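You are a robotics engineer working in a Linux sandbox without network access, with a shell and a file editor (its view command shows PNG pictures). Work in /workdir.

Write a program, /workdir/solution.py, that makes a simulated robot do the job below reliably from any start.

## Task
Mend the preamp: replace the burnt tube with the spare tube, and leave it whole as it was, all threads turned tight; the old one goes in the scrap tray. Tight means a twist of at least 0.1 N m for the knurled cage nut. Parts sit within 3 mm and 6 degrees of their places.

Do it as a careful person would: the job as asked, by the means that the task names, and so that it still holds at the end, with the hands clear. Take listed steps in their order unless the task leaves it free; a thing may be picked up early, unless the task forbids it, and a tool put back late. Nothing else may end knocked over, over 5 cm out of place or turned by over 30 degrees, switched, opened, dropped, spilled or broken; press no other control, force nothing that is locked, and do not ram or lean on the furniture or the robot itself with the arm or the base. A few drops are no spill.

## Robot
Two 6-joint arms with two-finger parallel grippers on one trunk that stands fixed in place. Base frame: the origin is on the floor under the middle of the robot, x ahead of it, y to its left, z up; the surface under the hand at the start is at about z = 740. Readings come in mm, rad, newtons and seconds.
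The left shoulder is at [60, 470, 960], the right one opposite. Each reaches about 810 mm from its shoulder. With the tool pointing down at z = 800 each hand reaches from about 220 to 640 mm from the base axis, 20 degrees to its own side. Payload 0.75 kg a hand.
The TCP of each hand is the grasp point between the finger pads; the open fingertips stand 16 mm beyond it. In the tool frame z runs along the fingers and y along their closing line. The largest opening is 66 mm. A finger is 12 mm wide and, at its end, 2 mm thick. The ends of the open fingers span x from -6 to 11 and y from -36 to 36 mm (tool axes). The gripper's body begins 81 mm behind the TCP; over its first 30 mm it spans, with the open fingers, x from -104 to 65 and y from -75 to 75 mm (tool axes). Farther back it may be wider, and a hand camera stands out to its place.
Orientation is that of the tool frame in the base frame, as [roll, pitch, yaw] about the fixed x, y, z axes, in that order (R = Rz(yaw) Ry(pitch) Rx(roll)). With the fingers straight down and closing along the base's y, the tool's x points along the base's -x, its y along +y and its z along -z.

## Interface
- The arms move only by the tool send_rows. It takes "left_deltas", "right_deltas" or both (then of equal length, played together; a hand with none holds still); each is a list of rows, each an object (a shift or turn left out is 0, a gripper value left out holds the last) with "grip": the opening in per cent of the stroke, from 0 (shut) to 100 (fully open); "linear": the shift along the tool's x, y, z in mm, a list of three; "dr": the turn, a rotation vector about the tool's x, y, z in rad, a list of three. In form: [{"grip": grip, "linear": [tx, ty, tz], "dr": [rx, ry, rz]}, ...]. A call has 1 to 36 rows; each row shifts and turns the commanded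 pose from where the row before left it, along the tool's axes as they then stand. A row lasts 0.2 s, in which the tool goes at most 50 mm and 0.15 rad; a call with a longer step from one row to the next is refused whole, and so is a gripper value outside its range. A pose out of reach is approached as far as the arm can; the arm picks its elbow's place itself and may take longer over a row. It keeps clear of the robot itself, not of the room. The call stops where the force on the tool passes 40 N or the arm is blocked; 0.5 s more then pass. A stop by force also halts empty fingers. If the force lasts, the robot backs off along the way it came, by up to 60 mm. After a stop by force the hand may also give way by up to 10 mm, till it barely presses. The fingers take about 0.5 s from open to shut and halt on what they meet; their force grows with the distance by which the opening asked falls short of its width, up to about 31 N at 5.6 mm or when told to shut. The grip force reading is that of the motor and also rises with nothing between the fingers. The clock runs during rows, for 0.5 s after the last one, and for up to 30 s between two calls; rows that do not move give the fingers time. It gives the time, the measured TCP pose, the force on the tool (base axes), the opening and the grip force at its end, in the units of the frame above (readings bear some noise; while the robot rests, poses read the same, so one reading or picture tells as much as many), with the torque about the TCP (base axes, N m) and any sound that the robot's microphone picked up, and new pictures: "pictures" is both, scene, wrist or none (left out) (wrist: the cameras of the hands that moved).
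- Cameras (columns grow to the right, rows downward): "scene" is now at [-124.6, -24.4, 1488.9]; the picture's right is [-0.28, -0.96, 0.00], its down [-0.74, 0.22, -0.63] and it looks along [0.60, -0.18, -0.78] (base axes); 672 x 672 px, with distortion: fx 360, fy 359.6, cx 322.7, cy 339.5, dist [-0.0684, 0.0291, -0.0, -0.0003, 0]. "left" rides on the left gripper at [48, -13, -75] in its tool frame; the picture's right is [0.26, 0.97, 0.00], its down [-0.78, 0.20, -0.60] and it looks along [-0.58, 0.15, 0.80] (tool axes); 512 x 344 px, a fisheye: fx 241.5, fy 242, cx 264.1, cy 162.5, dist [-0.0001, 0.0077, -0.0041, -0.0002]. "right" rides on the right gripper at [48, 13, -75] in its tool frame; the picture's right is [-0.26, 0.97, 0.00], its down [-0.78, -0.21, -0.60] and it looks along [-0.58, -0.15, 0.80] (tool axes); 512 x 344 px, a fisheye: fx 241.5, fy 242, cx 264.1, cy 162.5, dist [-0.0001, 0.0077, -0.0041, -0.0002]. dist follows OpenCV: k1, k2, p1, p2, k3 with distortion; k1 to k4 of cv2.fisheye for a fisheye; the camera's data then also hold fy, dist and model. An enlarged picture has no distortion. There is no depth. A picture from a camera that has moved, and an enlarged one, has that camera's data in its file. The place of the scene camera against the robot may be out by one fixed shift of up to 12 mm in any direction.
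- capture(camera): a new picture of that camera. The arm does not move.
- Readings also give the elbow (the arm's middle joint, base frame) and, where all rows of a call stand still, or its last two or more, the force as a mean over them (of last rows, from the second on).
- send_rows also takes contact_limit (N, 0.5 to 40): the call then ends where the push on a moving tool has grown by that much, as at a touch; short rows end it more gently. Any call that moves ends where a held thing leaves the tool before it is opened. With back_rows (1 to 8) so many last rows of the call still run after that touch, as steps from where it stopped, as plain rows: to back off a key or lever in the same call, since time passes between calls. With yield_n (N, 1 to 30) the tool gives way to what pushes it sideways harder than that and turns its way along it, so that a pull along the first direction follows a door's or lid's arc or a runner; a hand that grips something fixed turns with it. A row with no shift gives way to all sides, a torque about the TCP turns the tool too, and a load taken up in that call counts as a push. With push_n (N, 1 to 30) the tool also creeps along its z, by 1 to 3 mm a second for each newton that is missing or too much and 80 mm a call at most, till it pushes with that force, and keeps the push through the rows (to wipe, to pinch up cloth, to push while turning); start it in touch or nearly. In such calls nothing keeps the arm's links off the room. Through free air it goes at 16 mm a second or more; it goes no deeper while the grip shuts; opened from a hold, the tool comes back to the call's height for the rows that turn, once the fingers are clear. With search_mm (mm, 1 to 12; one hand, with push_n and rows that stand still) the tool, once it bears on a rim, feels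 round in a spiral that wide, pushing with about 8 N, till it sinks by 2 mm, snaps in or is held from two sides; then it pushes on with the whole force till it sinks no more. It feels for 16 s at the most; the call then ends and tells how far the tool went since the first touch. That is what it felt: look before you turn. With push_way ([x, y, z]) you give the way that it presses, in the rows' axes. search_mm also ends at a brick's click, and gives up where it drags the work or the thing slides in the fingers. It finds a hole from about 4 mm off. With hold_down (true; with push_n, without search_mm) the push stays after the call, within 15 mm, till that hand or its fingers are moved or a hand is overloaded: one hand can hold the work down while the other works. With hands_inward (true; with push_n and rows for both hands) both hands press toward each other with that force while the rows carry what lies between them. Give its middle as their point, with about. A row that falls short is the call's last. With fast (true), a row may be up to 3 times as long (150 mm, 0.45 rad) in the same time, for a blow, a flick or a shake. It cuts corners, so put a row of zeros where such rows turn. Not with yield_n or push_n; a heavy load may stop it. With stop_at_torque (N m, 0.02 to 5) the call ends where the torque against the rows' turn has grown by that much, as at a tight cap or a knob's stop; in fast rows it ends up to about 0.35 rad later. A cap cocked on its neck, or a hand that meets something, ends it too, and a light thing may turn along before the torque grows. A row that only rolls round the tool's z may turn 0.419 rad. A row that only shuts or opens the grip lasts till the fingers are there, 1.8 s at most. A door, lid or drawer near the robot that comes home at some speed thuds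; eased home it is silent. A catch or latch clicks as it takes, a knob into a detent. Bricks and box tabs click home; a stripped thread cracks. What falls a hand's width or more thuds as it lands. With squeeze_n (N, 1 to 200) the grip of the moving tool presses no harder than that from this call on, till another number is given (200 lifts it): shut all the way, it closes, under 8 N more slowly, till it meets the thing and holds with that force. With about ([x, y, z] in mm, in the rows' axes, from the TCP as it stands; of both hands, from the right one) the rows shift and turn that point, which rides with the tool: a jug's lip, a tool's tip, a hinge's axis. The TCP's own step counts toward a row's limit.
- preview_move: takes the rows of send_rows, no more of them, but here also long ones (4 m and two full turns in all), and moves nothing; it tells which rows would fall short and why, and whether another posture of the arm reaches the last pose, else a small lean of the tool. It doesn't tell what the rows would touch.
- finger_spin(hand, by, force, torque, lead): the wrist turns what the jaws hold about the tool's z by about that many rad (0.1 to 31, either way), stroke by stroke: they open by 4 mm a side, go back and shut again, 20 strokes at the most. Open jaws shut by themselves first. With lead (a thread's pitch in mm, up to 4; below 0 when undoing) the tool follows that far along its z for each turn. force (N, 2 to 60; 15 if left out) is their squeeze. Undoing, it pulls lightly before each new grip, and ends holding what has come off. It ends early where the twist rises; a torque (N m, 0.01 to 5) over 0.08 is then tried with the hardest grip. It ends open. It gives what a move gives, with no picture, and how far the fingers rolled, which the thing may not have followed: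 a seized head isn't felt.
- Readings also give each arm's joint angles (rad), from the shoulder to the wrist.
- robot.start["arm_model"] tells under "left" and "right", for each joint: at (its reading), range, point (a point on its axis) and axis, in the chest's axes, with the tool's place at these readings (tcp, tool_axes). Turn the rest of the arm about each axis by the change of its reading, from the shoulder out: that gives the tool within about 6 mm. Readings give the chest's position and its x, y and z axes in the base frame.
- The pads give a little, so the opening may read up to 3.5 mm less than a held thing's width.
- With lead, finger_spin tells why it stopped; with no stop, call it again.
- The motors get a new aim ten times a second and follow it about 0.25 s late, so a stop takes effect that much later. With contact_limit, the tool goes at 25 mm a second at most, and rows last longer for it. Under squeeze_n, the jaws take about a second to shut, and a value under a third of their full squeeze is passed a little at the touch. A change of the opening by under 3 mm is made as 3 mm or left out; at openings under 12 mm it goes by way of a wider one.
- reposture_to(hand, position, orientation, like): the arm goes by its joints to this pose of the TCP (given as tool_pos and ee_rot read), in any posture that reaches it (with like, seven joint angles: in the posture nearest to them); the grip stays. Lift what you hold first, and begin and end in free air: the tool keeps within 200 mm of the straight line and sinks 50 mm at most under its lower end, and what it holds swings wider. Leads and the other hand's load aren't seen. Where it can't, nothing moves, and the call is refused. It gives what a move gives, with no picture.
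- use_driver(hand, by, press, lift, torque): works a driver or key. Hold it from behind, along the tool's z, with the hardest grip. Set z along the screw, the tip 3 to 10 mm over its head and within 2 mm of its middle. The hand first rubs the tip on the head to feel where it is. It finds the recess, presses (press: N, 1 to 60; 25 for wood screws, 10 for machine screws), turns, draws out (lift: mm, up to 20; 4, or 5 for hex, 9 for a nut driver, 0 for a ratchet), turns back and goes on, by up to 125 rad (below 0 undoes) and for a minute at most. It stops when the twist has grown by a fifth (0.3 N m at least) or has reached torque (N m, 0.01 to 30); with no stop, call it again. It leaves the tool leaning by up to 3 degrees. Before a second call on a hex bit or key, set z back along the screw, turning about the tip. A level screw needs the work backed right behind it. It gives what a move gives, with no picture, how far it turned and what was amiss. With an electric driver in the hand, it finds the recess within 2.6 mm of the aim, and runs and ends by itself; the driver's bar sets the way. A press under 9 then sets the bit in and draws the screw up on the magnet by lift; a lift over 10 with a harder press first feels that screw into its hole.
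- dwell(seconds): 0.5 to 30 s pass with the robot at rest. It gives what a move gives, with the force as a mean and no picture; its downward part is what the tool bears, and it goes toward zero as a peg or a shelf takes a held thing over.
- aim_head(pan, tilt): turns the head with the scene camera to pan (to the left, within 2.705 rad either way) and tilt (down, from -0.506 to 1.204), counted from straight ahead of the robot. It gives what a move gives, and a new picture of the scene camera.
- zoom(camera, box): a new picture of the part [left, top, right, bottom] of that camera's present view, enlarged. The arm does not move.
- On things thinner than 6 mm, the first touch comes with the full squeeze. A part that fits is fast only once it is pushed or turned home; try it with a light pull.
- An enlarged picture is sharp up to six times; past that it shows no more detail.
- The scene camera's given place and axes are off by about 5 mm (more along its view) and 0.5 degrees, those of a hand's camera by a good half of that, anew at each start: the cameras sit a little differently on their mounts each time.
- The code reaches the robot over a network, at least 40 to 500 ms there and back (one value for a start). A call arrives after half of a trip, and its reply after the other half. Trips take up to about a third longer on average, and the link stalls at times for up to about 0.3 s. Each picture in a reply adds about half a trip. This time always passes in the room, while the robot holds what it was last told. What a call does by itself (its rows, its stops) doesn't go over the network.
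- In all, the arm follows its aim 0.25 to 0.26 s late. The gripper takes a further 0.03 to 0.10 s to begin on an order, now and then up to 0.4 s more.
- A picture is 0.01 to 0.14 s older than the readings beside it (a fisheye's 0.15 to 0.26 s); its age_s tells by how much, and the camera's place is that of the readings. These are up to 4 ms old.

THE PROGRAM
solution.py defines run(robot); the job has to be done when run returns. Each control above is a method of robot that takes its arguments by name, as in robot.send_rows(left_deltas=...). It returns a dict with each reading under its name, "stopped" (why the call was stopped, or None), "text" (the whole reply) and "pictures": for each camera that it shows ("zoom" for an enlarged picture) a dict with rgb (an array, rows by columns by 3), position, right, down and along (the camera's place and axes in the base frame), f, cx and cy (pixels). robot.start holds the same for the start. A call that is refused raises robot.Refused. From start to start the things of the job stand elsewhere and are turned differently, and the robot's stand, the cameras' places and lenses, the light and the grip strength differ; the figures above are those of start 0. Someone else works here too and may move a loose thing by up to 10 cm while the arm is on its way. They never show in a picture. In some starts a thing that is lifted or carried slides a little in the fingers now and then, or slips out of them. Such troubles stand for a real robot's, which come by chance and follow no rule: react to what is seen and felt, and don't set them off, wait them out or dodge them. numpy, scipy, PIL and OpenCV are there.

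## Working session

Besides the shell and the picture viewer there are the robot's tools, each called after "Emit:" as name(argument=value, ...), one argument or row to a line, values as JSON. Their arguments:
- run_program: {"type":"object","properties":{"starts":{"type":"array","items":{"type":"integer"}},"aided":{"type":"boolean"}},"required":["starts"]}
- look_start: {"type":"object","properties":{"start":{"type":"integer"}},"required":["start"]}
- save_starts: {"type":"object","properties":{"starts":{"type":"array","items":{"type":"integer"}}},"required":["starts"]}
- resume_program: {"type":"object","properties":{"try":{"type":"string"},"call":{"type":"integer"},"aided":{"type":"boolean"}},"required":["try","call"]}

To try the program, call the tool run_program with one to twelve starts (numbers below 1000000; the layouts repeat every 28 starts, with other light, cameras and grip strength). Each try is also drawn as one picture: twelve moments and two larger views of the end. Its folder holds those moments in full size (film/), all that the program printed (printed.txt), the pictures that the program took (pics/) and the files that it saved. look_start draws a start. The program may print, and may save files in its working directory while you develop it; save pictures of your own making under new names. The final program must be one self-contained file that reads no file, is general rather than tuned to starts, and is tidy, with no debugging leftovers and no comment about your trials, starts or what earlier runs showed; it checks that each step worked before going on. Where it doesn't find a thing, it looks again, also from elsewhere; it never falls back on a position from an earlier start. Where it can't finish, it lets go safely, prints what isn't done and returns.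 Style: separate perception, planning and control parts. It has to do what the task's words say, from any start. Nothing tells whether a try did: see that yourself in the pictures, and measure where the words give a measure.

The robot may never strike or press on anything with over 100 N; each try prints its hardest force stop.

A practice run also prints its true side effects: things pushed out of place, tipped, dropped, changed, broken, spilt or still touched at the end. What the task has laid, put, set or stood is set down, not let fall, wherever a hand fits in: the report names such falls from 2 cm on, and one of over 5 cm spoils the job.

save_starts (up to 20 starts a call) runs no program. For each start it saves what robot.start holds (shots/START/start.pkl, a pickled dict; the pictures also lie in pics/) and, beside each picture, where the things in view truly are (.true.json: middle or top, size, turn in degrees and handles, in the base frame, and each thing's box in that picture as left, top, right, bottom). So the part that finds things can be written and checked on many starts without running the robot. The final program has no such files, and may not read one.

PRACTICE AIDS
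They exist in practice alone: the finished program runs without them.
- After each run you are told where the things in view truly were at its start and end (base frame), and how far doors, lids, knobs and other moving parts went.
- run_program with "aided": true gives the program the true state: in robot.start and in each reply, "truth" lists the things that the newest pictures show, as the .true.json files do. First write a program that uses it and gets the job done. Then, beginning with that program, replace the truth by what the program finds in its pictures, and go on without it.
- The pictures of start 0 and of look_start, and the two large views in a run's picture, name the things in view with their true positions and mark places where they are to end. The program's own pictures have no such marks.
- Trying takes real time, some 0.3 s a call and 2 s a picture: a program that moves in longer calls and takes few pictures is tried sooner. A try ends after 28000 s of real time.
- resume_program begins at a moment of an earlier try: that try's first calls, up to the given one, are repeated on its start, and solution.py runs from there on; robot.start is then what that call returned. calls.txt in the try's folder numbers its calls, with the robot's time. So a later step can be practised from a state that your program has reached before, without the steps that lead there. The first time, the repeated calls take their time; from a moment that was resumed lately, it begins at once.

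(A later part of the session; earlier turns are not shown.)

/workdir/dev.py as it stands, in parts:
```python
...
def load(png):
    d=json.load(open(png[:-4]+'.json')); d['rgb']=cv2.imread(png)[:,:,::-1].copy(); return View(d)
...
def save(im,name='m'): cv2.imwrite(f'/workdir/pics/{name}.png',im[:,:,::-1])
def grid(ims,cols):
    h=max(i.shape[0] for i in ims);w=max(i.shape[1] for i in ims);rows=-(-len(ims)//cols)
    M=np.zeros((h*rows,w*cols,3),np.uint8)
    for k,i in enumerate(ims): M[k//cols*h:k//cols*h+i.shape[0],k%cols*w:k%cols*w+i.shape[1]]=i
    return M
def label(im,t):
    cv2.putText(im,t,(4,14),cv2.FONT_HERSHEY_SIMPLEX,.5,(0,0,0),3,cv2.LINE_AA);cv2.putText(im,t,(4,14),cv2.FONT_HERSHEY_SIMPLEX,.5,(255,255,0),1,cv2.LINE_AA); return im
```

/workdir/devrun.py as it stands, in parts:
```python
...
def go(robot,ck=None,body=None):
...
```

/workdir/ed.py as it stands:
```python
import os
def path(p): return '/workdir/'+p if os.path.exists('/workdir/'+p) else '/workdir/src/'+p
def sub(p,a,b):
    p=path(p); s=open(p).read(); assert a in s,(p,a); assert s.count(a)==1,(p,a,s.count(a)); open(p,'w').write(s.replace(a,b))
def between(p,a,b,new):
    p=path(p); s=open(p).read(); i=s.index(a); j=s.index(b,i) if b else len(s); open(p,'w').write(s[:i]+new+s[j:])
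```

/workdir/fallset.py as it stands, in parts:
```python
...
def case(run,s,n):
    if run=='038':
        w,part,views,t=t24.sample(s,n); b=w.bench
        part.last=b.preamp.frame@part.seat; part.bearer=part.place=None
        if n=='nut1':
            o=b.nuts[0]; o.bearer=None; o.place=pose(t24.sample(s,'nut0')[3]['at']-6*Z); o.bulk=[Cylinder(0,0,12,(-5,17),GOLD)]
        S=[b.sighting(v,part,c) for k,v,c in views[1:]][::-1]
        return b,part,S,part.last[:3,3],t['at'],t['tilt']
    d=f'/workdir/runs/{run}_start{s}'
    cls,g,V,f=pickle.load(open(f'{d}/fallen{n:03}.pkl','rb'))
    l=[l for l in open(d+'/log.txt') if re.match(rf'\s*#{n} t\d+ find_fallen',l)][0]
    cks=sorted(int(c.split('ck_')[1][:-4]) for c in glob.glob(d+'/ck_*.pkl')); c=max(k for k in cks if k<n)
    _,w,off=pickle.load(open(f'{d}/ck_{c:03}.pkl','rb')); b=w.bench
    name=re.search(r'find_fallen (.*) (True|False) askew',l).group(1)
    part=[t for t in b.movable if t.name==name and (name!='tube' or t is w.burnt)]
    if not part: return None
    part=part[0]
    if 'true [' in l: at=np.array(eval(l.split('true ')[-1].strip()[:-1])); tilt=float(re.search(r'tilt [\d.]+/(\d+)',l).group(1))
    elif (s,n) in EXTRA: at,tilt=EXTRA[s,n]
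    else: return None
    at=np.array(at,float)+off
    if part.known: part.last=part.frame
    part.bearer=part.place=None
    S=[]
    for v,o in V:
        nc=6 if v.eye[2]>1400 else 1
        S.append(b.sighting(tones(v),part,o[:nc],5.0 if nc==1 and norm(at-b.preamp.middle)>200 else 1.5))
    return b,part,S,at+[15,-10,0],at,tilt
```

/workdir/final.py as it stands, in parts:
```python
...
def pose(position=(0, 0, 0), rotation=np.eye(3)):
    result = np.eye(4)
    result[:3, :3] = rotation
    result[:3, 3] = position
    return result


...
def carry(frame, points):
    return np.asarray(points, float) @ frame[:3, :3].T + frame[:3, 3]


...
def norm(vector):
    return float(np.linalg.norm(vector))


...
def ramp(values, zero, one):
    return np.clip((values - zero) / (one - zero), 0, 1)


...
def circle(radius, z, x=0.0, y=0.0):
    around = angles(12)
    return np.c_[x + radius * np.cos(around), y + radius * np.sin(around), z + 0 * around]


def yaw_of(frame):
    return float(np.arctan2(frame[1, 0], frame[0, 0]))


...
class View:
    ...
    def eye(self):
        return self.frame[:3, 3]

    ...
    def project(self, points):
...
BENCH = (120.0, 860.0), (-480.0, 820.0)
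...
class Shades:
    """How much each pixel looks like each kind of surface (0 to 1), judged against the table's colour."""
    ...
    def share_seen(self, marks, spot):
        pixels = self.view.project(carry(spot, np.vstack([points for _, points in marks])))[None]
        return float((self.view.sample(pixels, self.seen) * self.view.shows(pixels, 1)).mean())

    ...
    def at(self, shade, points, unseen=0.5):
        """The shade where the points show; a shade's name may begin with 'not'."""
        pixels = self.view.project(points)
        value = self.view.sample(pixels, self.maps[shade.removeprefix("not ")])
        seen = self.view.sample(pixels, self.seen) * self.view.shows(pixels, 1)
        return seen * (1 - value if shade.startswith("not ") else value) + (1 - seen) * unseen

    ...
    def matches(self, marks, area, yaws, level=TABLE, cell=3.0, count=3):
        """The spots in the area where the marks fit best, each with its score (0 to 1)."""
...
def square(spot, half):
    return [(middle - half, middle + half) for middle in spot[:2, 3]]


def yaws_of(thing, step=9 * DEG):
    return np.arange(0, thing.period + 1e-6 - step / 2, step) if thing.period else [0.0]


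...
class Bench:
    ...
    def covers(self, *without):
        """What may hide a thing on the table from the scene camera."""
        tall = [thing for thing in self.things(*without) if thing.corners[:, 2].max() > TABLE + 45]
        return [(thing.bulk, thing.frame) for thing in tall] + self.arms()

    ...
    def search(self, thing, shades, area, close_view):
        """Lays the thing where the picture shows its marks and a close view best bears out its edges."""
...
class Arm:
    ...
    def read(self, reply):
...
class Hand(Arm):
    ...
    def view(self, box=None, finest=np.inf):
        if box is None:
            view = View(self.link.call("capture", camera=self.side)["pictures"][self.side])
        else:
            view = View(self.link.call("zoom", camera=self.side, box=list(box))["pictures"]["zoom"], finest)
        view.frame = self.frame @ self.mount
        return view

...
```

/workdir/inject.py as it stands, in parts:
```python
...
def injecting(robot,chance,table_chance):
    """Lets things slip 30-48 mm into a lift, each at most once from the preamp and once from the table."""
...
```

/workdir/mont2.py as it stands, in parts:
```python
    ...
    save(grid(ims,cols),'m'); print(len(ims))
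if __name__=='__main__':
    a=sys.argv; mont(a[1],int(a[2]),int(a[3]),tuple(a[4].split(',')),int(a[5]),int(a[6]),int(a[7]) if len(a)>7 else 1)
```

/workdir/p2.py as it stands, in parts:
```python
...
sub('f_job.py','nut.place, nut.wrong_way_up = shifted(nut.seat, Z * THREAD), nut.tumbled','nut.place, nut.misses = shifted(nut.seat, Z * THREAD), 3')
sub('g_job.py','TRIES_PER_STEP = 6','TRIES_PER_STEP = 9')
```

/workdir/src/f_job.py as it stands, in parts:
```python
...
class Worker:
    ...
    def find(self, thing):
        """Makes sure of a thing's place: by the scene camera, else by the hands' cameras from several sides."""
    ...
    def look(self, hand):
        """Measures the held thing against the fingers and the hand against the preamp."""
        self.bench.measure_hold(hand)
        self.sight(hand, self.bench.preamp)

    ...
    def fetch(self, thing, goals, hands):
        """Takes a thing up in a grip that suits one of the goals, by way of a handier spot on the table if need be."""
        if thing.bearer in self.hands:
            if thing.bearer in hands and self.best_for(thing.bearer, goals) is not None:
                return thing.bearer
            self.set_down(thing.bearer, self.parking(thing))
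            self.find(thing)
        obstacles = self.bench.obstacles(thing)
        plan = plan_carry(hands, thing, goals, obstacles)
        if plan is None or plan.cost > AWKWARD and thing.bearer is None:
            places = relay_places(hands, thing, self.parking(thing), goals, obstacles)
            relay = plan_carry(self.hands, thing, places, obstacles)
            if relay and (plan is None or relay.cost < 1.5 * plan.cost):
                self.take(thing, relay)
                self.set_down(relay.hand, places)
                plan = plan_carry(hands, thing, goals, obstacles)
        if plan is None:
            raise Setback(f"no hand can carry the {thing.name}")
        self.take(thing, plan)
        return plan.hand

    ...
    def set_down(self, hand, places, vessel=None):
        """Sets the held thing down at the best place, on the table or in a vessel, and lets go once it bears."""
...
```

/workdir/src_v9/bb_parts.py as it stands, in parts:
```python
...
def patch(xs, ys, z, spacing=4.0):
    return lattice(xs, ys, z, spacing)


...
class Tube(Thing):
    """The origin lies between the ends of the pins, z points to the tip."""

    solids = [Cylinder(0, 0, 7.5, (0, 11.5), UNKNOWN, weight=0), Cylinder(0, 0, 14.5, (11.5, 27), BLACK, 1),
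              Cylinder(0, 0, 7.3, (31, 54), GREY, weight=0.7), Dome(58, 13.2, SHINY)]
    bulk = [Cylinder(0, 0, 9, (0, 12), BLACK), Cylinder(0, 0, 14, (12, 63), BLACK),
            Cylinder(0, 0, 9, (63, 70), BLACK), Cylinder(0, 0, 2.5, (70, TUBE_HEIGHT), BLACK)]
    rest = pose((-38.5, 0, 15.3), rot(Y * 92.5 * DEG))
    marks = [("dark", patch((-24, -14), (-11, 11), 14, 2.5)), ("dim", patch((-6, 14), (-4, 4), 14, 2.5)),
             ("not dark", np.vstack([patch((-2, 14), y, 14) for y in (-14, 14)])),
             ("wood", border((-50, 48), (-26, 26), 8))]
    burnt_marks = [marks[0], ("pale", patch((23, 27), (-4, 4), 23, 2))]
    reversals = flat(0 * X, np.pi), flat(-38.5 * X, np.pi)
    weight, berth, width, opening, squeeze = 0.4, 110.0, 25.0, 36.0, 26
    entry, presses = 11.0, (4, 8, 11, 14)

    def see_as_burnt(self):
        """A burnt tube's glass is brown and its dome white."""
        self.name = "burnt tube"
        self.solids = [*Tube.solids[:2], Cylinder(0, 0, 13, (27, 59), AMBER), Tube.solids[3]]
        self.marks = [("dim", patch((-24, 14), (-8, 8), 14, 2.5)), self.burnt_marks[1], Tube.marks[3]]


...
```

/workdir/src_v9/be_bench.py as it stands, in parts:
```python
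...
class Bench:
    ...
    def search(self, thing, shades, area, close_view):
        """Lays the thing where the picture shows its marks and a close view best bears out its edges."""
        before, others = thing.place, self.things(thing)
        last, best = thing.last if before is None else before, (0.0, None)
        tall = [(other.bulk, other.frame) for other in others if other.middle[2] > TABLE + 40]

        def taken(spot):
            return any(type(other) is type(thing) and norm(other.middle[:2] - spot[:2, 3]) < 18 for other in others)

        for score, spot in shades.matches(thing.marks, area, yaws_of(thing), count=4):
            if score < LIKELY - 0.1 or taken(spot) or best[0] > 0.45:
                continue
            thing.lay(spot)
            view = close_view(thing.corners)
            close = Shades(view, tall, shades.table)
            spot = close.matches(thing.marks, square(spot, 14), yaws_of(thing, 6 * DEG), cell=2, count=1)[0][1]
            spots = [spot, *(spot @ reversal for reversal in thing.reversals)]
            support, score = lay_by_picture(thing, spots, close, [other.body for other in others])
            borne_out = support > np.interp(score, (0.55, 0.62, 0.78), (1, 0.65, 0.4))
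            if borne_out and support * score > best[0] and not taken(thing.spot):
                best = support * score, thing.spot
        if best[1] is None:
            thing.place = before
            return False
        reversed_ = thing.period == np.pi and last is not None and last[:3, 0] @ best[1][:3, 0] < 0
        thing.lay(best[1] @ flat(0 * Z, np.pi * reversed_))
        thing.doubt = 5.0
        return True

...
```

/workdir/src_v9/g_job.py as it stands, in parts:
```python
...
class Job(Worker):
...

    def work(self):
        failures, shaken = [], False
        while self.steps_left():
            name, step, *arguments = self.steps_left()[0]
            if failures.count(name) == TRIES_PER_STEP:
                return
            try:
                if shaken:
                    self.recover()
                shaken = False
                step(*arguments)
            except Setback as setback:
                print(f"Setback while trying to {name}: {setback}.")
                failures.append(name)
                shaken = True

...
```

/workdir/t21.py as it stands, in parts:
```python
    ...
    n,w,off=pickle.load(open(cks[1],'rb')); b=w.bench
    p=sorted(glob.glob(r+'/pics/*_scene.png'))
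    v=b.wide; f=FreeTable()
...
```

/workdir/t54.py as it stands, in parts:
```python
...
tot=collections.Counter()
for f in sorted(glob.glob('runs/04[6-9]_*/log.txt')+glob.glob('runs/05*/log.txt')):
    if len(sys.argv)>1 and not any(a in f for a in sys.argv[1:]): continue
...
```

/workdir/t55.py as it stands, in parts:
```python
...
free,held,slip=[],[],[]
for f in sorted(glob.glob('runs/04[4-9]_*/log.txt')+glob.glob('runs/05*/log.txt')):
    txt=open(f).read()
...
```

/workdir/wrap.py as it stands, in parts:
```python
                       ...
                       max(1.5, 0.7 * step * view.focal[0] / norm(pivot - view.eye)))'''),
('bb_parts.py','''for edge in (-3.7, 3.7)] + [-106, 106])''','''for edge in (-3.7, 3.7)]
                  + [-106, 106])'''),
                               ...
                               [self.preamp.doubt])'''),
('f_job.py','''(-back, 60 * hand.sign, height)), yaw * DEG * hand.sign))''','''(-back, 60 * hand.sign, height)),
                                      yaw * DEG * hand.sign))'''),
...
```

```bash
cd /workdir && sed -n '12,24p' runs/052_start47/log.txt | sed 's/  */ /g' | cut -c1-110 | head -4; grep -n "search spare\|===== fit spare\|Setback" runs/052_start47/log.txt | tail -n +15 | cut -c1-150 | head; ls runs/052_start47/pics | grep png | head -24 | tr '\n' ' '; python - <<'EOF'
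from dev import *
d='runs/052_start47/pics/'
fs=sorted(glob.glob(d+'*.png'),key=lambda p:int(os.path.basename(p).split('_')[0]))
sc=[f for f in fs if 'scene' in f][3]
v=load(sc); u=v.project(np.array([[468,463,754.]]))[0]; print(sc,u)
im=v.rgb[int(u[1])-110:int(u[1])+110,max(0,int(u[0])-130):int(u[0])+200]
ims=[cv2.resize(im,None,fx=2,fy=2,interpolation=cv2.INTER_CUBIC)]
for f in fs:
    n=int(os.path.basename(f).split('_')[0])
    if 'left' in f and 40<n<125:
        v=load(f); u=v.project(np.array([[468,463,754.]]))[0]
        if v.eye[1]>250 and v.eye[2]>1000:
            im=v.rgb.copy(); cv2.circle(im,tuple(u.astype(int)),25,(0,255,0),1); ims.append(label(im,os.path.basename(f)))
save(grid(ims,2),'m')
EOF
```

```text
 fit#13 lay_by_picture n=60 s=0.16 [ -0.2 -11.9 -0.9] [-0. -0. 15.4]
 fit#13 lay_by_picture n=47 s=0.24 [ 9. 11.9 1.4] [ 0.2 -0.1 -15.3]
 fit#13 lay_by_picture n=48 s=0.29 [ 7. -13.5 -0.5] [ 0. -0. -11.6]
 fit#14 lay_by_picture n=58 s=0.22 [ 2.9 -5.7 -0.2] [ 0.1 -0.2 4.7]
358:  #310 t511 search spare tube False 
390:  #335 t553 search spare tube False 
426:  #363 t602 search spare tube False 
458:===== fit spare tube
472:  #399 t669 search spare tube False 
486:  #406 t682 search spare tube False 
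500:  #414 t693 search spare tube False 
511:  #421 t701 search spare tube False 
526:  #430 t715 search spare tube False 
535:  #437 t730 search spare tube False 
000_left.png 000_right.png 000_scene.png 001_left.png 002_right.png 006_scene.png 008_scene.png 009_zoom.png 010_scene.png 011_scene.png 012_zoom.png 013_zoom.png 014_zoom.png 015_zoom.png 016_zoom.png 017_zoom.png 022_zoom.png 026_zoom.png 029_left.png 033_left.png 040_zoom.png 044_zoom.png 048_right.png 052_right.png runs/052_start47/pics/010_scene.png [240.17 300.22]
```

View /workdir/pics/m.png

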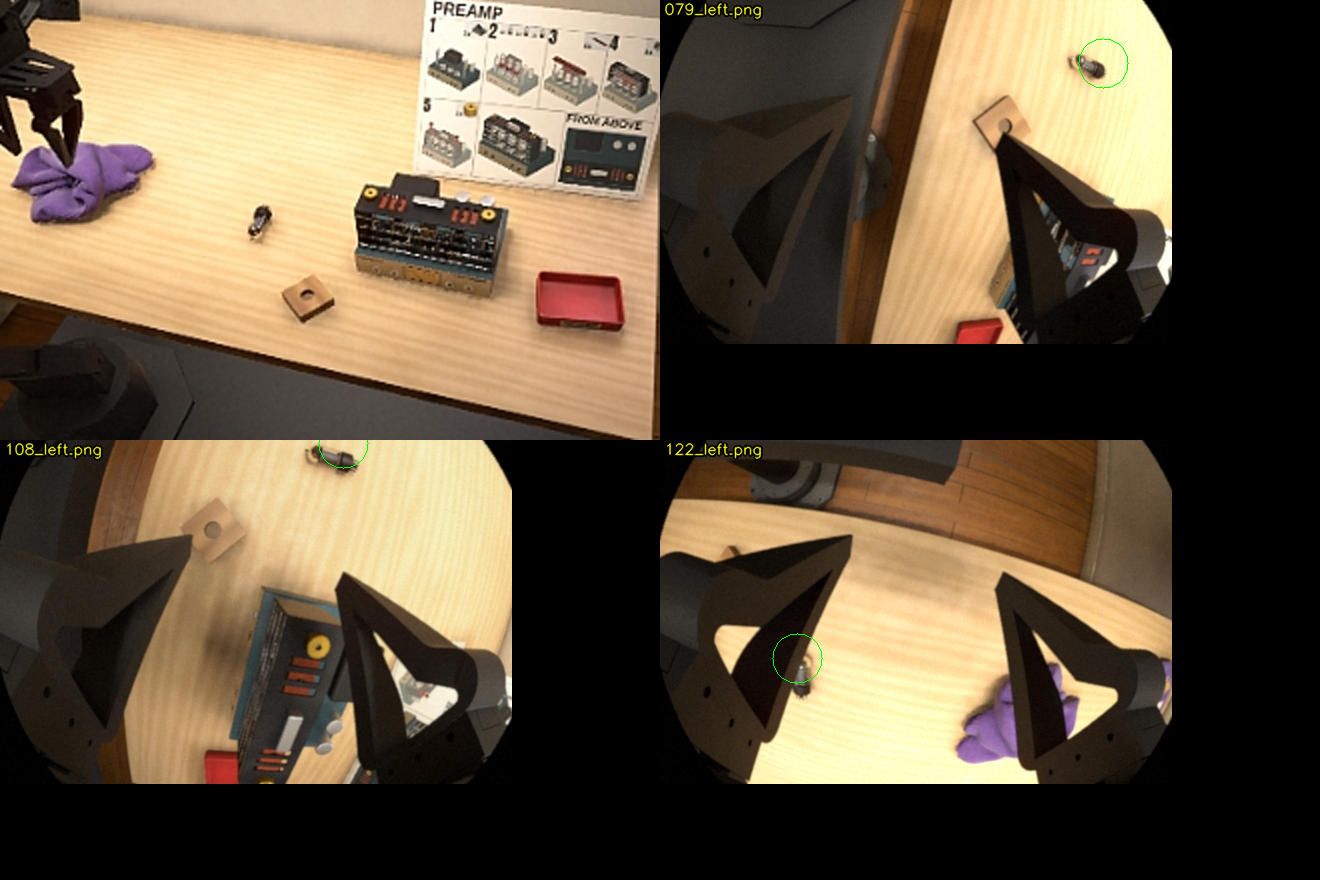

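```bash
cd /workdir && sed -n '5,122p' src/bc_find.py; ls shots | wc -l
```

```text
# ======================================================================

BENCH = (120.0, 860.0), (-480.0, 820.0)


def level_grid(area, level, cell):
    xs, ys = (np.arange(low, high + cell, cell) for low, high in area)
    return np.stack(np.meshgrid(xs, ys, [level], indexing="ij"), -1)[:, :, 0]


class Shades:
    """How much each pixel looks like each kind of surface (0 to 1), judged against the table's colour."""

    def __init__(self, view, covers=(), table=None):
        self.view = view
        self.pixels = np.stack(np.meshgrid(np.arange(0, view.width, 4), np.arange(0, view.height, 4)), -1) + 1.5
        self.rays = view.rays(self.pixels.reshape(-1, 2))
        ground = view.on_level(self.pixels, TABLE)
        bench = self.cover(covers) & (self.rays[:, 2].reshape(ground.shape[:2]) < -0.2)
        for axis, (low, high) in enumerate(BENCH):
            bench &= (ground[..., axis] > low) & (ground[..., axis] < high)
        colours = 255 * view.tones ** 2 + 2
        self.table = self._table_colour(view.sample(self.pixels, colours)[bench]) if table is None else table
        red, light, blue = (colours / self.table).transpose(2, 0, 1)
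        green, blue = light / red, blue / light
        cool = green * blue
        self.maps = {
            "dark": ramp(light, 0.55, 0.36) * ramp(cool, 0.85, 1.1),
            "dim": ramp(light, 0.72, 0.5),
            "red": ramp(green, 0.8, 0.66),
            "gold": ramp(blue / green, 0.88, 0.72) * ramp(green, 0.6, 0.7) * ramp(light, 0.15, 0.3),
            "teal": ramp(green, 1.1, 1.35),
            "pale": ramp(cool, 1.1, 1.3) * ramp(light, 0.4, 0.7),
            "paper": ramp(cool, 1.12, 1.3) * ramp(green, 1.0, 1.1),
            "brown": ramp(green, 0.98, 0.9) * ramp(green, 0.7, 0.8) * ramp(light, 0.95, 0.8),
            "wood": (ramp(light, 0.3, 0.45) * ramp(green, 0.76, 0.84) * ramp(green, 1.28, 1.2)
                     * ramp(blue, 0.72, 0.82) * ramp(blue, 1.4, 1.28))}

    def cover(self, bodies):
        """Leaves out of account what these bodies hide."""
        seen = np.isinf(cast(self.view.eye, self.rays, bodies)[0]).reshape(self.pixels.shape[:2])
        seen &= self.view.shows(self.pixels, 1)
        self.seen = cv2.resize(seen.astype(np.float32), (self.view.width, self.view.height))
        return seen

    def share_seen(self, marks, spot):
        pixels = self.view.project(carry(spot, np.vstack([points for _, points in marks])))[None]
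        return float((self.view.sample(pixels, self.seen) * self.view.shows(pixels, 1)).mean())

    @staticmethod
    def _table_colour(colours):
        red, green, blue = colours.T
        woody = colours[(green > 0.62 * red) & (green < 0.93 * red)
                        & (blue > 0.35 * red) & (blue < 0.74 * red) & (red > 60)]
        if len(woody) < 30:
            woody = colours if len(colours) else (255 * WOOD[None] ** 2).astype(np.float32)
        return np.median(woody[woody[:, 0] >= np.median(woody[:, 0])], axis=0)

    def at(self, shade, points, unseen=0.5):
        """The shade where the points show; a shade's name may begin with 'not'."""
        pixels = self.view.project(points)
        value = self.view.sample(pixels, self.maps[shade.removeprefix("not ")])
        seen = self.view.sample(pixels, self.seen) * self.view.shows(pixels, 1)
        return seen * (1 - value if shade.startswith("not ") else value) + (1 - seen) * unseen

    def score(self, marks, spot):
        """How well the marks fit at one spot (0 to 1)."""
        shares = [self.at(shade, carry(spot, points)[None], 0.6).mean() for shade, points in marks]
        return float(np.prod(shares)) ** (1 / len(marks))

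    def matches(self, marks, area, yaws, level=TABLE, cell=3.0, count=3):
        """The spots in the area where the marks fit best, each with its score (0 to 1)."""
        pad = int(max(np.linalg.norm(points[:, :2], axis=1).max() for _, points in marks) / cell) + 2
        wide = [(low - pad * cell, high + pad * cell) for low, high in area]
        plans = [self.at(shade, level_grid(wide, level + points[0, 2], cell), 0.4).astype(np.float32)
                 for shade, points in marks]
        scores = np.ones((len(yaws), plans[0].shape[0] - 2 * pad, plans[0].shape[1] - 2 * pad), np.float32)
        for score, yaw in zip(scores, yaws):
            for plan, (_, points) in zip(plans, marks):
                kernel = np.zeros((2 * pad + 1, 2 * pad + 1), np.float32)
                cells = np.round(points @ rot(Z * yaw).T / cell).astype(int) + pad
                np.add.at(kernel, (cells[:, 0], cells[:, 1]), 1 / len(points))
                score *= np.maximum(cv2.matchTemplate(plan, kernel, cv2.TM_CCORR), 0)
        found, near = [], int(30 / cell)
        for _ in range(count):
            turn, row, column = np.unravel_index(scores.argmax(), scores.shape)
            spot = flat((area[0][0] + row * cell, area[1][0] + column * cell, level), yaws[turn])
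            found.append((float(scores.max()) ** (1 / len(marks)), spot))
            alike = np.abs(wrap(np.array(yaws) - yaws[turn])) < np.pi / 2
            scores[alike, max(row - near, 0):row + near, max(column - near, 0):column + near] = 0
        return found


def square(spot, half):
    return [(middle - half, middle + half) for middle in spot[:2, 3]]


def yaws_of(thing, step=9 * DEG):
    return np.arange(0, thing.period + 1e-6 - step / 2, step) if thing.period else [0.0]


def lay_by_picture(thing, spots, shades, others):
    """Lays a thing near the spot where the picture bears it out best; tells how well edges and marks do."""
    found = []
    for spot in spots:
        thing.lay(spot)
        start = search_level(shades.view, [thing.body], others, thing.middle, 15, 0.27 if thing.period else 0)
        fit = fit_edges(shades.view, [thing.body], others, thing.middle, (8, 8, 2, 0.02, 0.02, 0.15), (6, 4, 3),
                        start=start)
        spot = fit.motion @ thing.spot
        found.append((fit.support * fit.holds(0), shades.score(thing.marks, spot), spot))
    support, score, spot = max(found, key=lambda each: each[0] * each[1] ** 2)
    thing.lay(spot)
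    return support, score


class FreeTable:
    """How far each point of the table is from its rim and from anything that is not bare wood."""
14
```

```bash
cd /workdir && cat > t56.py <<'EOF'
from dev import *
import re
def cases():
    for f in sorted(glob.glob('runs/04[6-9]_*/log.txt')+glob.glob('runs/05*/log.txt')):
        yield os.path.dirname(f)
def first(d):
    fs=sorted(glob.glob(d+'/pics/*_scene.png'),key=lambda p:int(os.path.basename(p).split('_')[0]))
    return fs[4]
if __name__=='__main__':
    d='runs/052_start47'
    _,w,off=pickle.load(open(sorted(glob.glob(d+'/ck_*.pkl'))[1],'rb')); b=w.bench
    v=load(first(d)); v.frame=b.scene_fix@v.frame
    sh=Shades(v,b.covers())
    t=b.spare
    for s,sp in sh.matches(t.marks,BENCH,yaws_of(t),count=12): print(round(s,2),sp[:2,3],np.degrees(yaw_of(sp)).round())
    print('near')
    for s,sp in sh.matches(t.marks,square(pose((468,468,0)),25),yaws_of(t),count=3):
        print(round(s,2),sp[:2,3],np.degrees(yaw_of(sp)).round(),[(n,round(float(sh.at(n,carry(sp,p)[None]).mean()),2)) for n,p in t.marks])
    u=v.project(np.array([[468,468,754.]]))[0].astype(int); cut=lambda m:cv2.resize(m[u[1]-18:u[1]+18,u[0]-18:u[0]+18],None,fx=8,fy=8,interpolation=cv2.INTER_NEAREST)
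    save(grid([cut(v.rgb)]+[np.repeat((cut(sh.maps[k])*255).astype(np.uint8)[...,None],3,2) for k in ('dark','dim','wood')],4),'m')
EOF
python t56.py; grep -n "search spare tube True" runs/052_start47/log.txt | cut -c1-150
```

```text
0.87 [483. 738.] -153.0
0.85 [423. 762.] -81.0
0.79 [513. 744.] -9.0
0.79 [531. 744.] -153.0
0.78 [573. 753.] 18.0
0.77 [402. 804.] -90.0
0.77 [417. 783.] 162.0
0.77 [465. 465.] -162.0
0.75 [ 861. -210.] 9.0
0.74 [498. 477.] 18.0
0.74 [453. 759.] -63.0
0.74 [384. 807.] 180.0
near
0.76 [464. 467.] -162.0 [('dark', 0.37), ('dim', 0.91), ('not dark', 1.0), ('wood', 0.99)]
0.71 [494. 479.] 27.0 [('dark', 0.27), ('dim', 0.93), ('not dark', 1.0), ('wood', 1.0)]
0.59 [494. 458.] -72.0 [('dark', 0.31), ('dim', 0.39), ('not dark', 1.0), ('wood', 0.98)]
540:  #442 t737 search spare tube True [spare tube: est-true [-1.4 -0.2 -0.4] tilt 92.5/91 yaw -178.1/-97.0 true [468.0, 463.0, 754.0]]
```

View /workdir/pics/m.png

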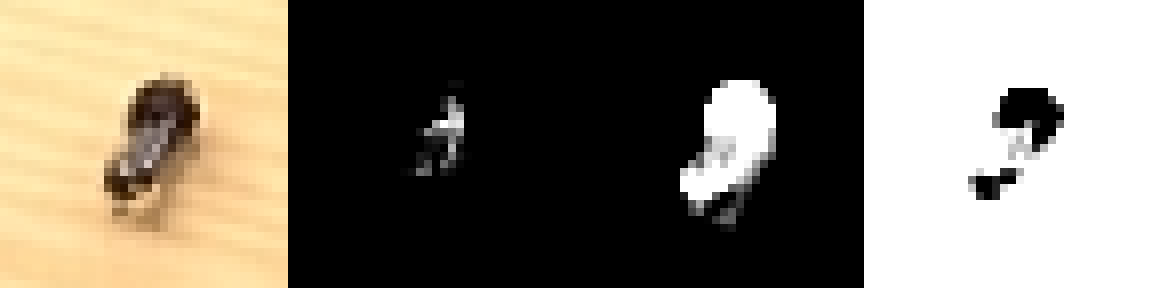

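```bash
cd /workdir && cat > t57.py <<'EOF'
from t56 import *
import dev
from multiprocessing import Pool
def variants(sh):
    colours=255*sh.view.tones**2+2
    red,light,blue=(colours/sh.table).transpose(2,0,1); green,blue=light/red,blue/light; cool=green*blue
    base=dict(sh.maps)
    warm=ramp(light,.55,.36)*ramp(cool+np.clip(.4-light,0,1),.85,1.1)
    warm2=ramp(light,.55,.36)*ramp(cool,.7,.95)
    pur=lambda a,b: ramp(blue/green,b,a)
    dif=lambda a,b: ramp(light*blue-light,b,a)
    yield 'old',base
    yield 'warm',{**base,'dark':warm}
    yield 'warm2',{**base,'dark':warm2}
    yield 'warm+p',{**base,'dark':warm*pur(2,2.6),'dim':base['dim']*pur(2,2.6)}
    yield 'warm+d',{**base,'dark':warm*dif(.22,.36)}
    yield 'warm2+p',{**base,'dark':warm2*pur(2,2.6),'dim':base['dim']*pur(2,2.6)}
def one(d):
    txt=open(d+'/log.txt').read()
    m=re.search(r'spare tube: est-true .*? true \[([\d.]+), (-?[\d.]+), 754',txt)
    cks=sorted(glob.glob(d+'/ck_*.pkl'))
    if not m or len(cks)<2: return None
    _,w,off=pickle.load(open(cks[1],'rb')); b=w.bench
    p=np.array([float(m[1]),float(m[2])])+off[:2]
    v=load(first(d)); v.frame=b.scene_fix@v.frame
    sh=Shades(v,b.covers()); t=b.spare; out={}
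    for name,maps in list(variants(sh)):
        sh.maps=maps
        c=sh.matches(t.marks,BENCH,yaws_of(t),count=10)
        k=[i for i,(s,sp) in enumerate(c) if norm(sp[:2,3]-p)<22]
        false=max([s for s,sp in c if norm(sp[:2,3]-p)>50]+[0])
        out[name]=(k[0] if k else 10,c[k[0]][0] if k else 0,false)
    return d,out
if __name__=='__main__':
    R=[r for r in Pool(6).map(one,list(cases())) if r]
    print(len(R))
    for name in R[0][1]:
        a=np.array([r[1][name] for r in R])
        print(name,'ranks',np.bincount(a[:,0].astype(int)),'score q',np.quantile(a[:,1],[0,.1,.5]),'false q',np.quantile(a[:,2],[.5,.9,1]))
    for d,o in R:
        if o['old'][0]>1 or o['warm+p'][0]>0: print(d,{k:(v[0],round(v[1],2)) for k,v in o.items()})
EOF
nproc; time python t57.py
```

```text
2
49
old ranks [38  5  1  1  0  0  0  1  0  0  3] score q [0.   0.83 0.89] false q [0.85 0.86 0.87]
warm ranks [43  2  1  0  0  0  0  0  0  0  3] score q [0.   0.89 0.93] false q [0.84 0.86 0.88]
warm2 ranks [43  2  1  0  0  0  0  0  0  0  3] score q [0.   0.88 0.92] false q [0.82 0.87 0.89]
warm+p ranks [44  2  0  0  0  0  0  0  0  0  3] score q [0.   0.89 0.93] false q [0.81 0.84 0.88]
warm+d ranks [43  3  0  0  0  0  0  0  0  0  3] score q [0.   0.89 0.93] false q [0.85 0.85 0.88]
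warm2+p ranks [44  2  0  0  0  0  0  0  0  0  3] score q [0.   0.88 0.92] false q [0.83 0.87 0.89]
runs/046_start112 {'old': (10, 0), 'warm': (10, 0), 'warm2': (10, 0), 'warm+p': (10, 0), 'warm+d': (10, 0), 'warm2+p': (10, 0)}
runs/047_start125 {'old': (10, 0), 'warm': (10, 0), 'warm2': (10, 0), 'warm+p': (10, 0), 'warm+d': (10, 0), 'warm2+p': (10, 0)}
runs/047_start140 {'old': (10, 0), 'warm': (10, 0), 'warm2': (10, 0), 'warm+p': (10, 0), 'warm+d': (10, 0), 'warm2+p': (10, 0)}
runs/047_start142 {'old': (0, 0.89), 'warm': (1, 0.92), 'warm2': (0, 0.93), 'warm+p': (1, 0.92), 'warm+d': (1, 0.92), 'warm2+p': (0, 0.93)}
runs/048_start170 {'old': (1, 0.88), 'warm': (1, 0.93), 'warm2': (0, 0.94), 'warm+p': (1, 0.93), 'warm+d': (1, 0.93), 'warm2+p': (0, 0.94)}
runs/051_start25 {'old': (2, 0.84), 'warm': (0, 0.9), 'warm2': (1, 0.87), 'warm+p': (0, 0.9), 'warm+d': (0, 0.9), 'warm2+p': (1, 0.87)}
runs/052_start237 {'old': (3, 0.81), 'warm': (0, 0.89), 'warm2': (0, 0.88), 'warm+p': (0, 0.89), 'warm+d': (0, 0.89), 'warm2+p': (0, 0.88)}
runs/052_start47 {'old': (7, 0.77), 'warm': (2, 0.83), 'warm2': (2, 0.82), 'warm+p': (0, 0.83), 'warm+d': (1, 0.83), 'warm2+p': (0, 0.82)}
real	0m52.202s
user	1m40.249s
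sys	0m1.646s
```

```bash
cd /workdir && python - <<'EOF'
from ed import *
sub('bc_find.py','''            "dim": ramp''','''            "black": ramp(light, 0.55, 0.36) * ramp(cool, 0.7, 0.95) * ramp(blue / green, 2.4, 1.8),
            "dim": ramp''')
sub('bb_parts.py','''    marks = [("dark", patch((-24, -14), (-11, 11), 14, 2.5)), ("dim", patch((-6, 14)''','''    marks = [("black", patch((-24, -14), (-11, 11), 14, 2.5)), ("dim", patch((-6, 14)''')
sub('bb_parts.py','''burnt_marks = [marks[0], ("pale"''','''burnt_marks = [("dark", marks[0][1]), ("pale"''')
sub('be_bench.py','yaws_of(thing), count=4):','yaws_of(thing), count=6):')
between('t57.py',"    yield 'old',base","def one(d)","""    yield 'old',{**base,'black':base['dark']}
    yield 'warm+p',base
    yield 'b',{**base,'black':warm2*pur(1.5,2.0)}
    yield 'c',{**base,'black':warm2*pur(2,2.6)}
""")
EOF
python t57.py; for r in 046_start112 047_start125; do grep "search spare" runs/$r/log.txt | head -4 | cut -c1-150; done
```

```text
49
old ranks [38  5  1  1  0  0  0  1  0  0  3] score q [0.   0.83 0.89] false q [0.85 0.86 0.87]
warm+p ranks [45  1  0  0  0  0  0  0  0  0  3] score q [0.   0.89 0.93] false q [0.81 0.88 0.89]
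b ranks [45  1  0  0  0  0  0  0  0  0  3] score q [0.   0.89 0.93] false q [0.81 0.88 0.89]
c ranks [45  1  0  0  0  0  0  0  0  0  3] score q [0.   0.89 0.93] false q [0.82 0.88 0.89]
runs/046_start112 {'old': (10, 0), 'warm+p': (10, 0), 'b': (10, 0), 'c': (10, 0)}
runs/047_start125 {'old': (10, 0), 'warm+p': (10, 0), 'b': (10, 0), 'c': (10, 0)}
runs/047_start140 {'old': (10, 0), 'warm+p': (10, 0), 'b': (10, 0), 'c': (10, 0)}
runs/048_start152 {'old': (0, 0.9), 'warm+p': (1, 0.92), 'b': (1, 0.92), 'c': (1, 0.92)}
runs/051_start25 {'old': (2, 0.84), 'warm+p': (0, 0.89), 'b': (0, 0.89), 'c': (0, 0.89)}
runs/052_start237 {'old': (3, 0.81), 'warm+p': (0, 0.89), 'b': (0, 0.89), 'c': (0, 0.89)}
runs/052_start47 {'old': (7, 0.77), 'warm+p': (0, 0.82), 'b': (0, 0.82), 'c': (0, 0.82)}
  #16 t10 search spare tube False 
  #48 t53 search spare tube False 
  #55 t61 search spare tube False 
  #60 t72 search spare tube True [spare tube: est-true [ 1.1  0.  -0.4] tilt 92.5/91 yaw -72.0/8.0 true [206.0, 57.0, 754.0]]
  #16 t10 search spare tube False 
  #48 t60 search spare tube False 
  #55 t70 search spare tube False 
  #62 t79 search spare tube True [spare tube: est-true [ 3.3  7.5 -0.4] tilt 92.5/93 yaw 45.7/129.0 true [420.0, 335.0, 754.0]]
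```

```bash
cd /workdir && python - <<'EOF'
from t56 import *
ims=[]
for d,p in (('runs/047_start125',(420,335)),('runs/046_start112',(206,57))):
    _,w,off=pickle.load(open(sorted(glob.glob(d+'/ck_*.pkl'))[1],'rb')); b=w.bench
    v=load(first(d)); v.frame=b.scene_fix@v.frame
    sh=Shades(v,b.covers()); t=b.spare; p=np.r_[p,0]+off
    for s,sp in sh.matches(t.marks,square(pose(p),15),yaws_of(t),count=1):
        print(round(s,2),sp[:2,3],np.degrees(yaw_of(sp)).round(),[(n,round(float(sh.at(n,carry(sp,q)[None]).mean()),2)) for n,q in t.marks],sh.share_seen(t.marks,sp))
    u=v.project(np.array([[*p[:2],754.]]))[0].astype(int); cut=lambda m:cv2.resize(m[u[1]-30:u[1]+30,u[0]-30:u[0]+30],None,fx=4,fy=4,interpolation=cv2.INTER_NEAREST)
    ims+=[cut(v.rgb)]+[np.repeat((cut(m)*255).astype(np.uint8)[...,None],3,2) for m in (sh.maps['black'],sh.maps['dim'],sh.seen)]
save(grid(ims,4),'m')
EOF
```

```text
0.57 [409.73 340.44] 54.0 [('black', 0.49), ('dim', 0.57), ('not dark', 0.75), ('wood', 0.8)] 0.38230952620506287
0.66 [213.22  49.03] 90.0 [('black', 0.58), ('dim', 0.76), ('not dark', 0.75), ('wood', 0.73)] 0.5427293181419373
```

View /workdir/pics/m.png

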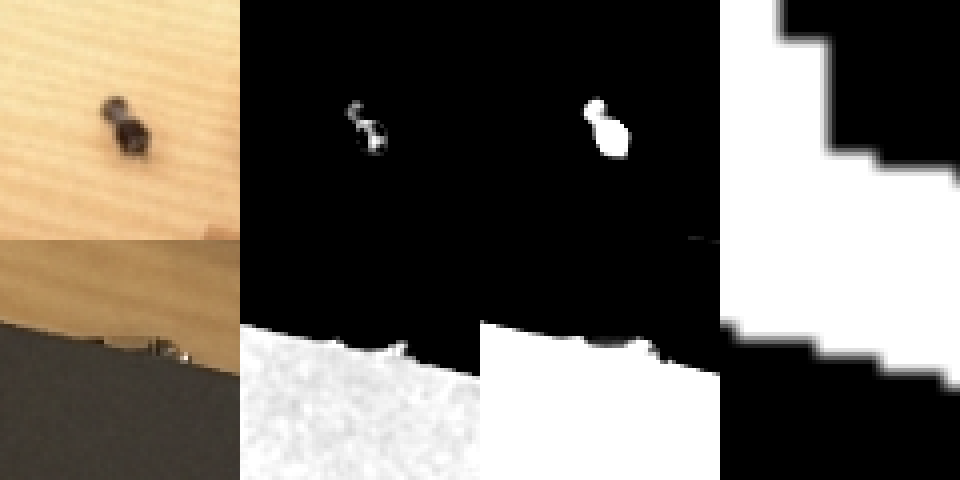

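```bash
cd /workdir && python - <<'EOF'
from ed import *
between('t57.py',"    yield 'old',{","def one(d)","""    yield 'old',{**base,'black':base['dark']}
    yield 'warm+p',base
    yield 'nocool',{**base,'black':ramp(light,.5,.33)*pur(1.8,2.4)}
    yield 'both',{**base,'black':ramp(light,.55,.36)*ramp(cool+np.clip(.4-light,0,1),.7,.95)*pur(1.8,2.4)}
    yield 'low',{**base,'black':ramp(light,.55,.36)*ramp(cool,.5,.8)*pur(1.8,2.4)}
""")
sub('t57.py',"    v=load(first(d))","    for h,q in zip(b.hands,pickle.load(open(cks[0],'rb'))[1].hands): h.joints=np.array([-.38,-.48,1.97,0,1.69,-.4])\n    v=load(first(d))")
sub('t57.py',"o['old'][0]>1 or o['warm+p'][0]>0","o['warm+p'][0]>0 or o['warm+p'][1]<.86")
EOF
python t57.py
```

```text
49
old ranks [38  5  1  0  1  0  0  0  0  0  4] score q [0.   0.83 0.88] false q [0.85 0.86 0.87]
warm+p ranks [45  0  1  0  0  0  0  0  0  0  3] score q [0.   0.89 0.93] false q [0.81 0.87 0.88]
nocool ranks [47  0  0  0  0  0  0  0  0  0  2] score q [0.   0.95 0.98] false q [0.89 0.9  0.93]
both ranks [45  2  0  0  0  0  0  0  0  0  2] score q [0.   0.92 0.96] false q [0.82 0.88 0.88]
low ranks [46  1  0  0  0  0  0  0  0  0  2] score q [0.   0.92 0.96] false q [0.84 0.88 0.88]
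runs/046_start112 {'old': (10, 0), 'warm+p': (10, 0), 'nocool': (10, 0), 'both': (10, 0), 'low': (10, 0)}
runs/047_start125 {'old': (10, 0), 'warm+p': (2, 0.79), 'nocool': (0, 0.98), 'both': (0, 0.9), 'low': (0, 0.94)}
runs/047_start140 {'old': (10, 0), 'warm+p': (10, 0), 'nocool': (10, 0), 'both': (10, 0), 'low': (10, 0)}
runs/052_start47 {'old': (10, 0), 'warm+p': (10, 0), 'nocool': (0, 0.96), 'both': (0, 0.89), 'low': (0, 0.89)}
```

```bash
cd /workdir && python - <<'EOF'
from ed import *
sub('bc_find.py','ramp(cool, 0.7, 0.95) * ramp(blue / green, 2.4, 1.8)','ramp(cool, 0.5, 0.8) * ramp(blue / green, 2.4, 1.8)')
sub('f_job.py','''                self.set_down(relay.hand, places)
                plan =''','''                self.set_down(relay.hand, places)
                if not thing.known:
                    self.find(thing)
                plan =''')
sub('g_job.py','''    def work(self):
        failures''','''    def work(self):
        """Takes the steps one by one. Whatever cuts a step short, the next begins with a fresh look."""
        failures''')
sub('g_job.py','''            except Setback as setback:
                print(f"Setback while''','''            except Exception as setback:
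                print(f"Setback while''')
sub('g_job.py','''            except Setback as setback:
                print(f"The {hand''','''            except Exception as setback:
                print(f"The {hand''')
EOF
./build.sh; sed -n '/^def parking_places/,/^def plan_route/p' src/cc_plan.py | head -130; sed -n '/^class Thing/,/def turned/p' src/bb_parts.py | head -64
```

```text
  2806  16266 138044 final.py
def parking_places(thing, free, others, near):
    """Spots on the bare table, the better the more room they leave round the other things."""
    spots = lattice((230, 620), (-400, 760), TABLE, 30)
    spots = spots[free.distance(spots) > 30]
    outline = carry(thing.rest, thing.surface)
    height = outline[:, 2].max()
    outline = outline[ConvexHull(outline[:, :2]).vertices] * [1, 1, 0]
    outline = np.vstack([outline + part * (np.roll(outline, 1, 0) - outline) for part in (0, 0.25, 0.5, 0.75)])
    frames, costs = [], []
    for yaw in angles(12):
        points = spots[:, None] + carry(flat(8 * Z, yaw), outline)
        room = free.distance(points).min(1)
        cost = 6 * ramp(room, 55, 15) ** 2 + np.linalg.norm(spots[:, :2] - near[:2], axis=1) / 400
        for other in others:
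            gap = other.extent.distance(carry(inv(other.frame), points)).min(1)
            cost += 4 * ramp(gap, other.berth + 1.4 * height, 20) ** 2
            room = np.minimum(room, gap - 10)
        for spot, spot_cost in zip(spots[room > 15], cost[room > 15]):
            variants = spun(flat(spot, yaw) @ thing.rest, (0, np.pi) if isinstance(thing, Tube) else (0,))
            frames += variants
            costs += [spot_cost] * len(variants)
    return Options(frames, costs)


def tilted(thing, places, tilts):
    """A spread of the places with the thing let go at each of the tilts, from which it drops onto its nearest face."""
    chosen = np.argsort(places.costs)[:2400]
    chosen, options = chosen[::len(chosen) // 1200 + 1], Options([])
    for tilt in tilts:
        frames = places.frames[chosen] @ thing.turned(Y * tilt)
        frames[:, 2, 3] = TABLE - (frames[:, 2, :3] @ thing.surface.T).min(1)
        options += Options(frames, places.costs[chosen] + 3 + 6 * np.sin(tilt) ** 2 * (abs(tilt) < 1))
    return options


def mount_poses(hand, free, obstacles):
    """Tool poses at which the hand's camera sees its fingertips against bare table, the best first."""
    poses = np.array([upright(point, yaw, 25 * DEG) for point in lattice((260, 520), (-360, 560), TABLE + 130, 40)
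                      for yaw in angles(8)])
    postures = hand.model.postures(poses)
    eyes = np.array([carry(frame, hand.mount[:3, 3]) for frame in poses])
    sights = poses[:, :3, 3] + 10 * poses[:, :3, 2] - eyes
    room = free.distance(eyes + sights * (TABLE - eyes[:, 2:]) / sights[:, 2:])
    costs = strain(hand, postures) + 6 * ramp(room, 130, 30) + np.abs(postures - hand.joints).sum(1) / 6
    order = np.argsort(costs)[:60]
    gaps = clearances(hand, postures[order], np.vstack([HAND_BALLS, finger_balls(66)]), obstacles)
    return poses[order[(gaps > 55) & np.isfinite(costs[order])]]


def lookout(hands, point, obstacles):
    """The hand and the tool pose from which its camera best sees round a point, or None."""
    best = (np.inf, None)
    turns = np.array([upright(0 * Z, yaw, pitch * DEG) for yaw in angles(8) for pitch in (-25, 0, 25)])
    for hand in hands:
        poses = shifted(turns, point) @ pose(-hand.mount[:3, 3] - 320 * unit((-0.25, 0, 1)))
        postures = hand.model.postures(poses)
        slant = 1 + poses[:, 2, :3] @ unit((-0.25, 0, 1))
        costs = strain(hand, postures) + 12 * slant + np.abs(postures - hand.joints).sum(1) / 12
        costs[clearances(hand, postures, np.vstack([HAND_BALLS, finger_balls(66)]), obstacles) < 35] = np.inf
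        if costs.min() < best[0]:
            best = costs.min(), (hand, poses[costs.argmin()])
    return best[1]


class Carry:
    """One pick and place: the thing is taken as if turned by turn, with the tool at grasp in that frame."""

    def __init__(self, cost, hand, turn, grasp, goal):
        self.cost, self.hand, self.turn, self.grasp, self.goal = cost, hand, turn, grasp, goal


def plan_carry(hands, thing, goals, obstacles):
    """The cheapest way to take the thing and put it at one of the goals, or None."""
    best, starts = None, likenesses(thing, thing.frame, thing.rise if thing.bearer else 45.0)
    for hand in hands:
        for grasp, cost in grasps_of(thing, goals.fitting):
            limit = (best.cost if best else np.inf) - cost
            taking, start = starts.best(hand, grasp, thing.opening, obstacles, limit)
            if start is not None:
                putting, goal = goals.best(hand, grasp, thing.opening, obstacles, limit - taking)
                if goal is not None:
                    best = Carry(cost + taking + putting, hand, inv(thing.frame) @ start, grasp, goal)
    return best


def relay_places(hands, thing, places, goals, obstacles):
    """The places, each dearer by what it costs to carry the thing on from there to one of the goals."""
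    onward = np.full(len(places.frames), np.inf)
    for hand, (grasp, cost) in itertools.product(hands, grasps_of(thing, goals.fitting)):
        cost += goals.best(hand, grasp, thing.opening, obstacles)[0]
        if np.isfinite(cost):
            low, high, costs = places.strains(hand, grasp)
            costs += cost + 6 * ramp(-(places.frames @ grasp)[:, 2, 2], 0.75, 0.55)
            chosen = np.argsort(places.costs + 2 * costs)[:60]
            chosen = chosen[costs[chosen] < onward[chosen]]
            if len(chosen):
                costs[chosen] += crowding(hand, low[chosen], high[chosen], thing.opening, obstacles)
                onward[chosen] = np.minimum(onward[chosen], costs[chosen])
    if isinstance(thing, Tube):
        onward = np.repeat(onward.reshape(-1, 2).min(1), 2)
    usable = np.isfinite(onward)
    return Options(places.frames[usable], (places.costs + 2 * onward)[usable])


def turning_places(hands, nut, places, obstacles):
    """Places for a nut on its side, from which it can be taken by its other face and laid flat."""
    level = places.frames[:, 2, 2] > 0.99
    places = Options(places.frames[level], places.costs[level])
    sides = tilted(nut, places, (-np.pi / 2, np.pi / 2))
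    sides = relay_places(hands, nut, sides, places + tilted(nut, places, nut.topples), obstacles)
    return tilted(nut, sides, (np.pi - 0.2, np.pi, np.pi + 0.2))


def plan_route(arm, goal, obstacles, pace):
class Thing:
    """A thing with its model and its place in the frame of what bears it: the preamp, a hand, or the table.

    solids are what the cameras see and bulk is what the hands keep clear of. rest is its frame against
    the spot where it lies on the table. marks are level sets of points over that spot, each with the
    shade it shows. A turn by period about the upright leaves it looking the same, and each of its reversals
    much the same. berth is the room that is kept round it, and opening how wide the fingers come to it.

    A part of the preamp has a seat there: it is clear of the rest rise mm above it, begins to fit entry mm
    above it with its point at the height lead, and goes home under the presses (N). After a fall it may lie
    askew: its first guesses may then be out by play (rad), and when it is let go at one of the tilts in
    topples it drops flat.
    """

    solids, bulk, marks, rest, period, reversals = [], [], [], np.eye(4), 2 * np.pi, ()
    weight, berth, width, opening, squeeze = 0.0, 50.0, 0.0, 0.0, 30
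    rise, entry, lead, presses = 45.0, 0.0, 0.0, ()
    fallen, tumbled, askew, on_edge, play, topples = False, False, False, False, 0.15, ()

    def __init__(self, name, place=None, bearer=None):
        self.name, self.place, self.bearer = name, place, bearer
        self.seat, self.seated = None if bearer is None else place.copy(), bearer is not None
        self.doubt, self.last, self.denials = 5.0, None, 0
        corners = np.vstack([solid.bounds for solid in self.bulk])
        self.extent = Box(*zip(corners.min(0), corners.max(0)), UNKNOWN)

    @property
    def known(self):
        return self.place is not None and (not isinstance(self.bearer, Thing) or self.bearer.known)

    @property
    def frame(self):
        return self.place if self.bearer is None else self.bearer.frame @ self.place

    @property
    def body(self):
        return self.solids, self.frame

    @property
    def corners(self):
        return carry(self.frame, lattice(*zip(self.extent.low, self.extent.high), 1000))

    @property
    def centre(self):
        return self.extent.bounds.mean(0)

    @property
    def middle(self):
        return carry(self.frame, self.centre)

    @property
    def shade(self):
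        return self.marks[0][0] if self.marks else None

    @property
    def surface(self):
        """Points on its bulk, in its own frame."""
        return np.unique(np.vstack([solid.surface() for solid in self.bulk]).round(2), axis=0)

    @property
    def spot(self):
        return self.frame @ inv(self.rest)

    def put(self, frame):
```

```bash
cd /workdir && cat inject.py; cat > solution.py <<'EOF'
import sys; sys.path.insert(0,'/workdir')
from devrun import go
from inject import *
def run(robot):
    injecting(robot,0.2,0.08); go(robot)
EOF
```

```text
from devrun import *
def injecting(robot,chance,table_chance):
    """Lets things slip 30-48 mm into a lift, each at most once from the preamp and once from the table."""
    rng=np.random.default_rng(int(abs(robot.start['left_tool_pos'][0])*1000+abs(robot.start['right_tool_pos'][1])*77)); done=set()
    def slip(hand,thing,z0):
        h=rng.uniform(30,48); hand.glide(shifted(hand.frame,Z*(z0+h-thing.middle[2])),pace=8)
        hand.held=None; thing.lose(fallen=True); hand.grip(thing.width+rng.uniform(4,7),rest=3); hand.grip(0)
        print('INJECTED',thing.name,round(h)); raise Setback(f'the {thing.name} has been dropped on purpose')
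    take,unscrew=Worker.take,Worker.unscrew
    def take2(w,thing,plan):
        key=(thing.name,thing.bearer is None); z0=thing.middle[2]; new=key not in done; done.add(key)
        if not (new and rng.random()<(table_chance if key[1] else chance)): return take(w,thing,plan)
        rise=thing.rise; thing.rise=28.0
        try: take(w,thing,plan)
        finally: thing.rise=rise
        slip(plan.hand,thing,z0)
    def unscrew2(w,nut):
        key=(nut.name,False); new=key not in done; done.add(key); unscrew(w,nut)
        if new and rng.random()<chance: slip(nut.bearer,nut,TABLE+NUT_FOOT+6+4)
    Worker.take,Worker.unscrew=take2,unscrew2
```

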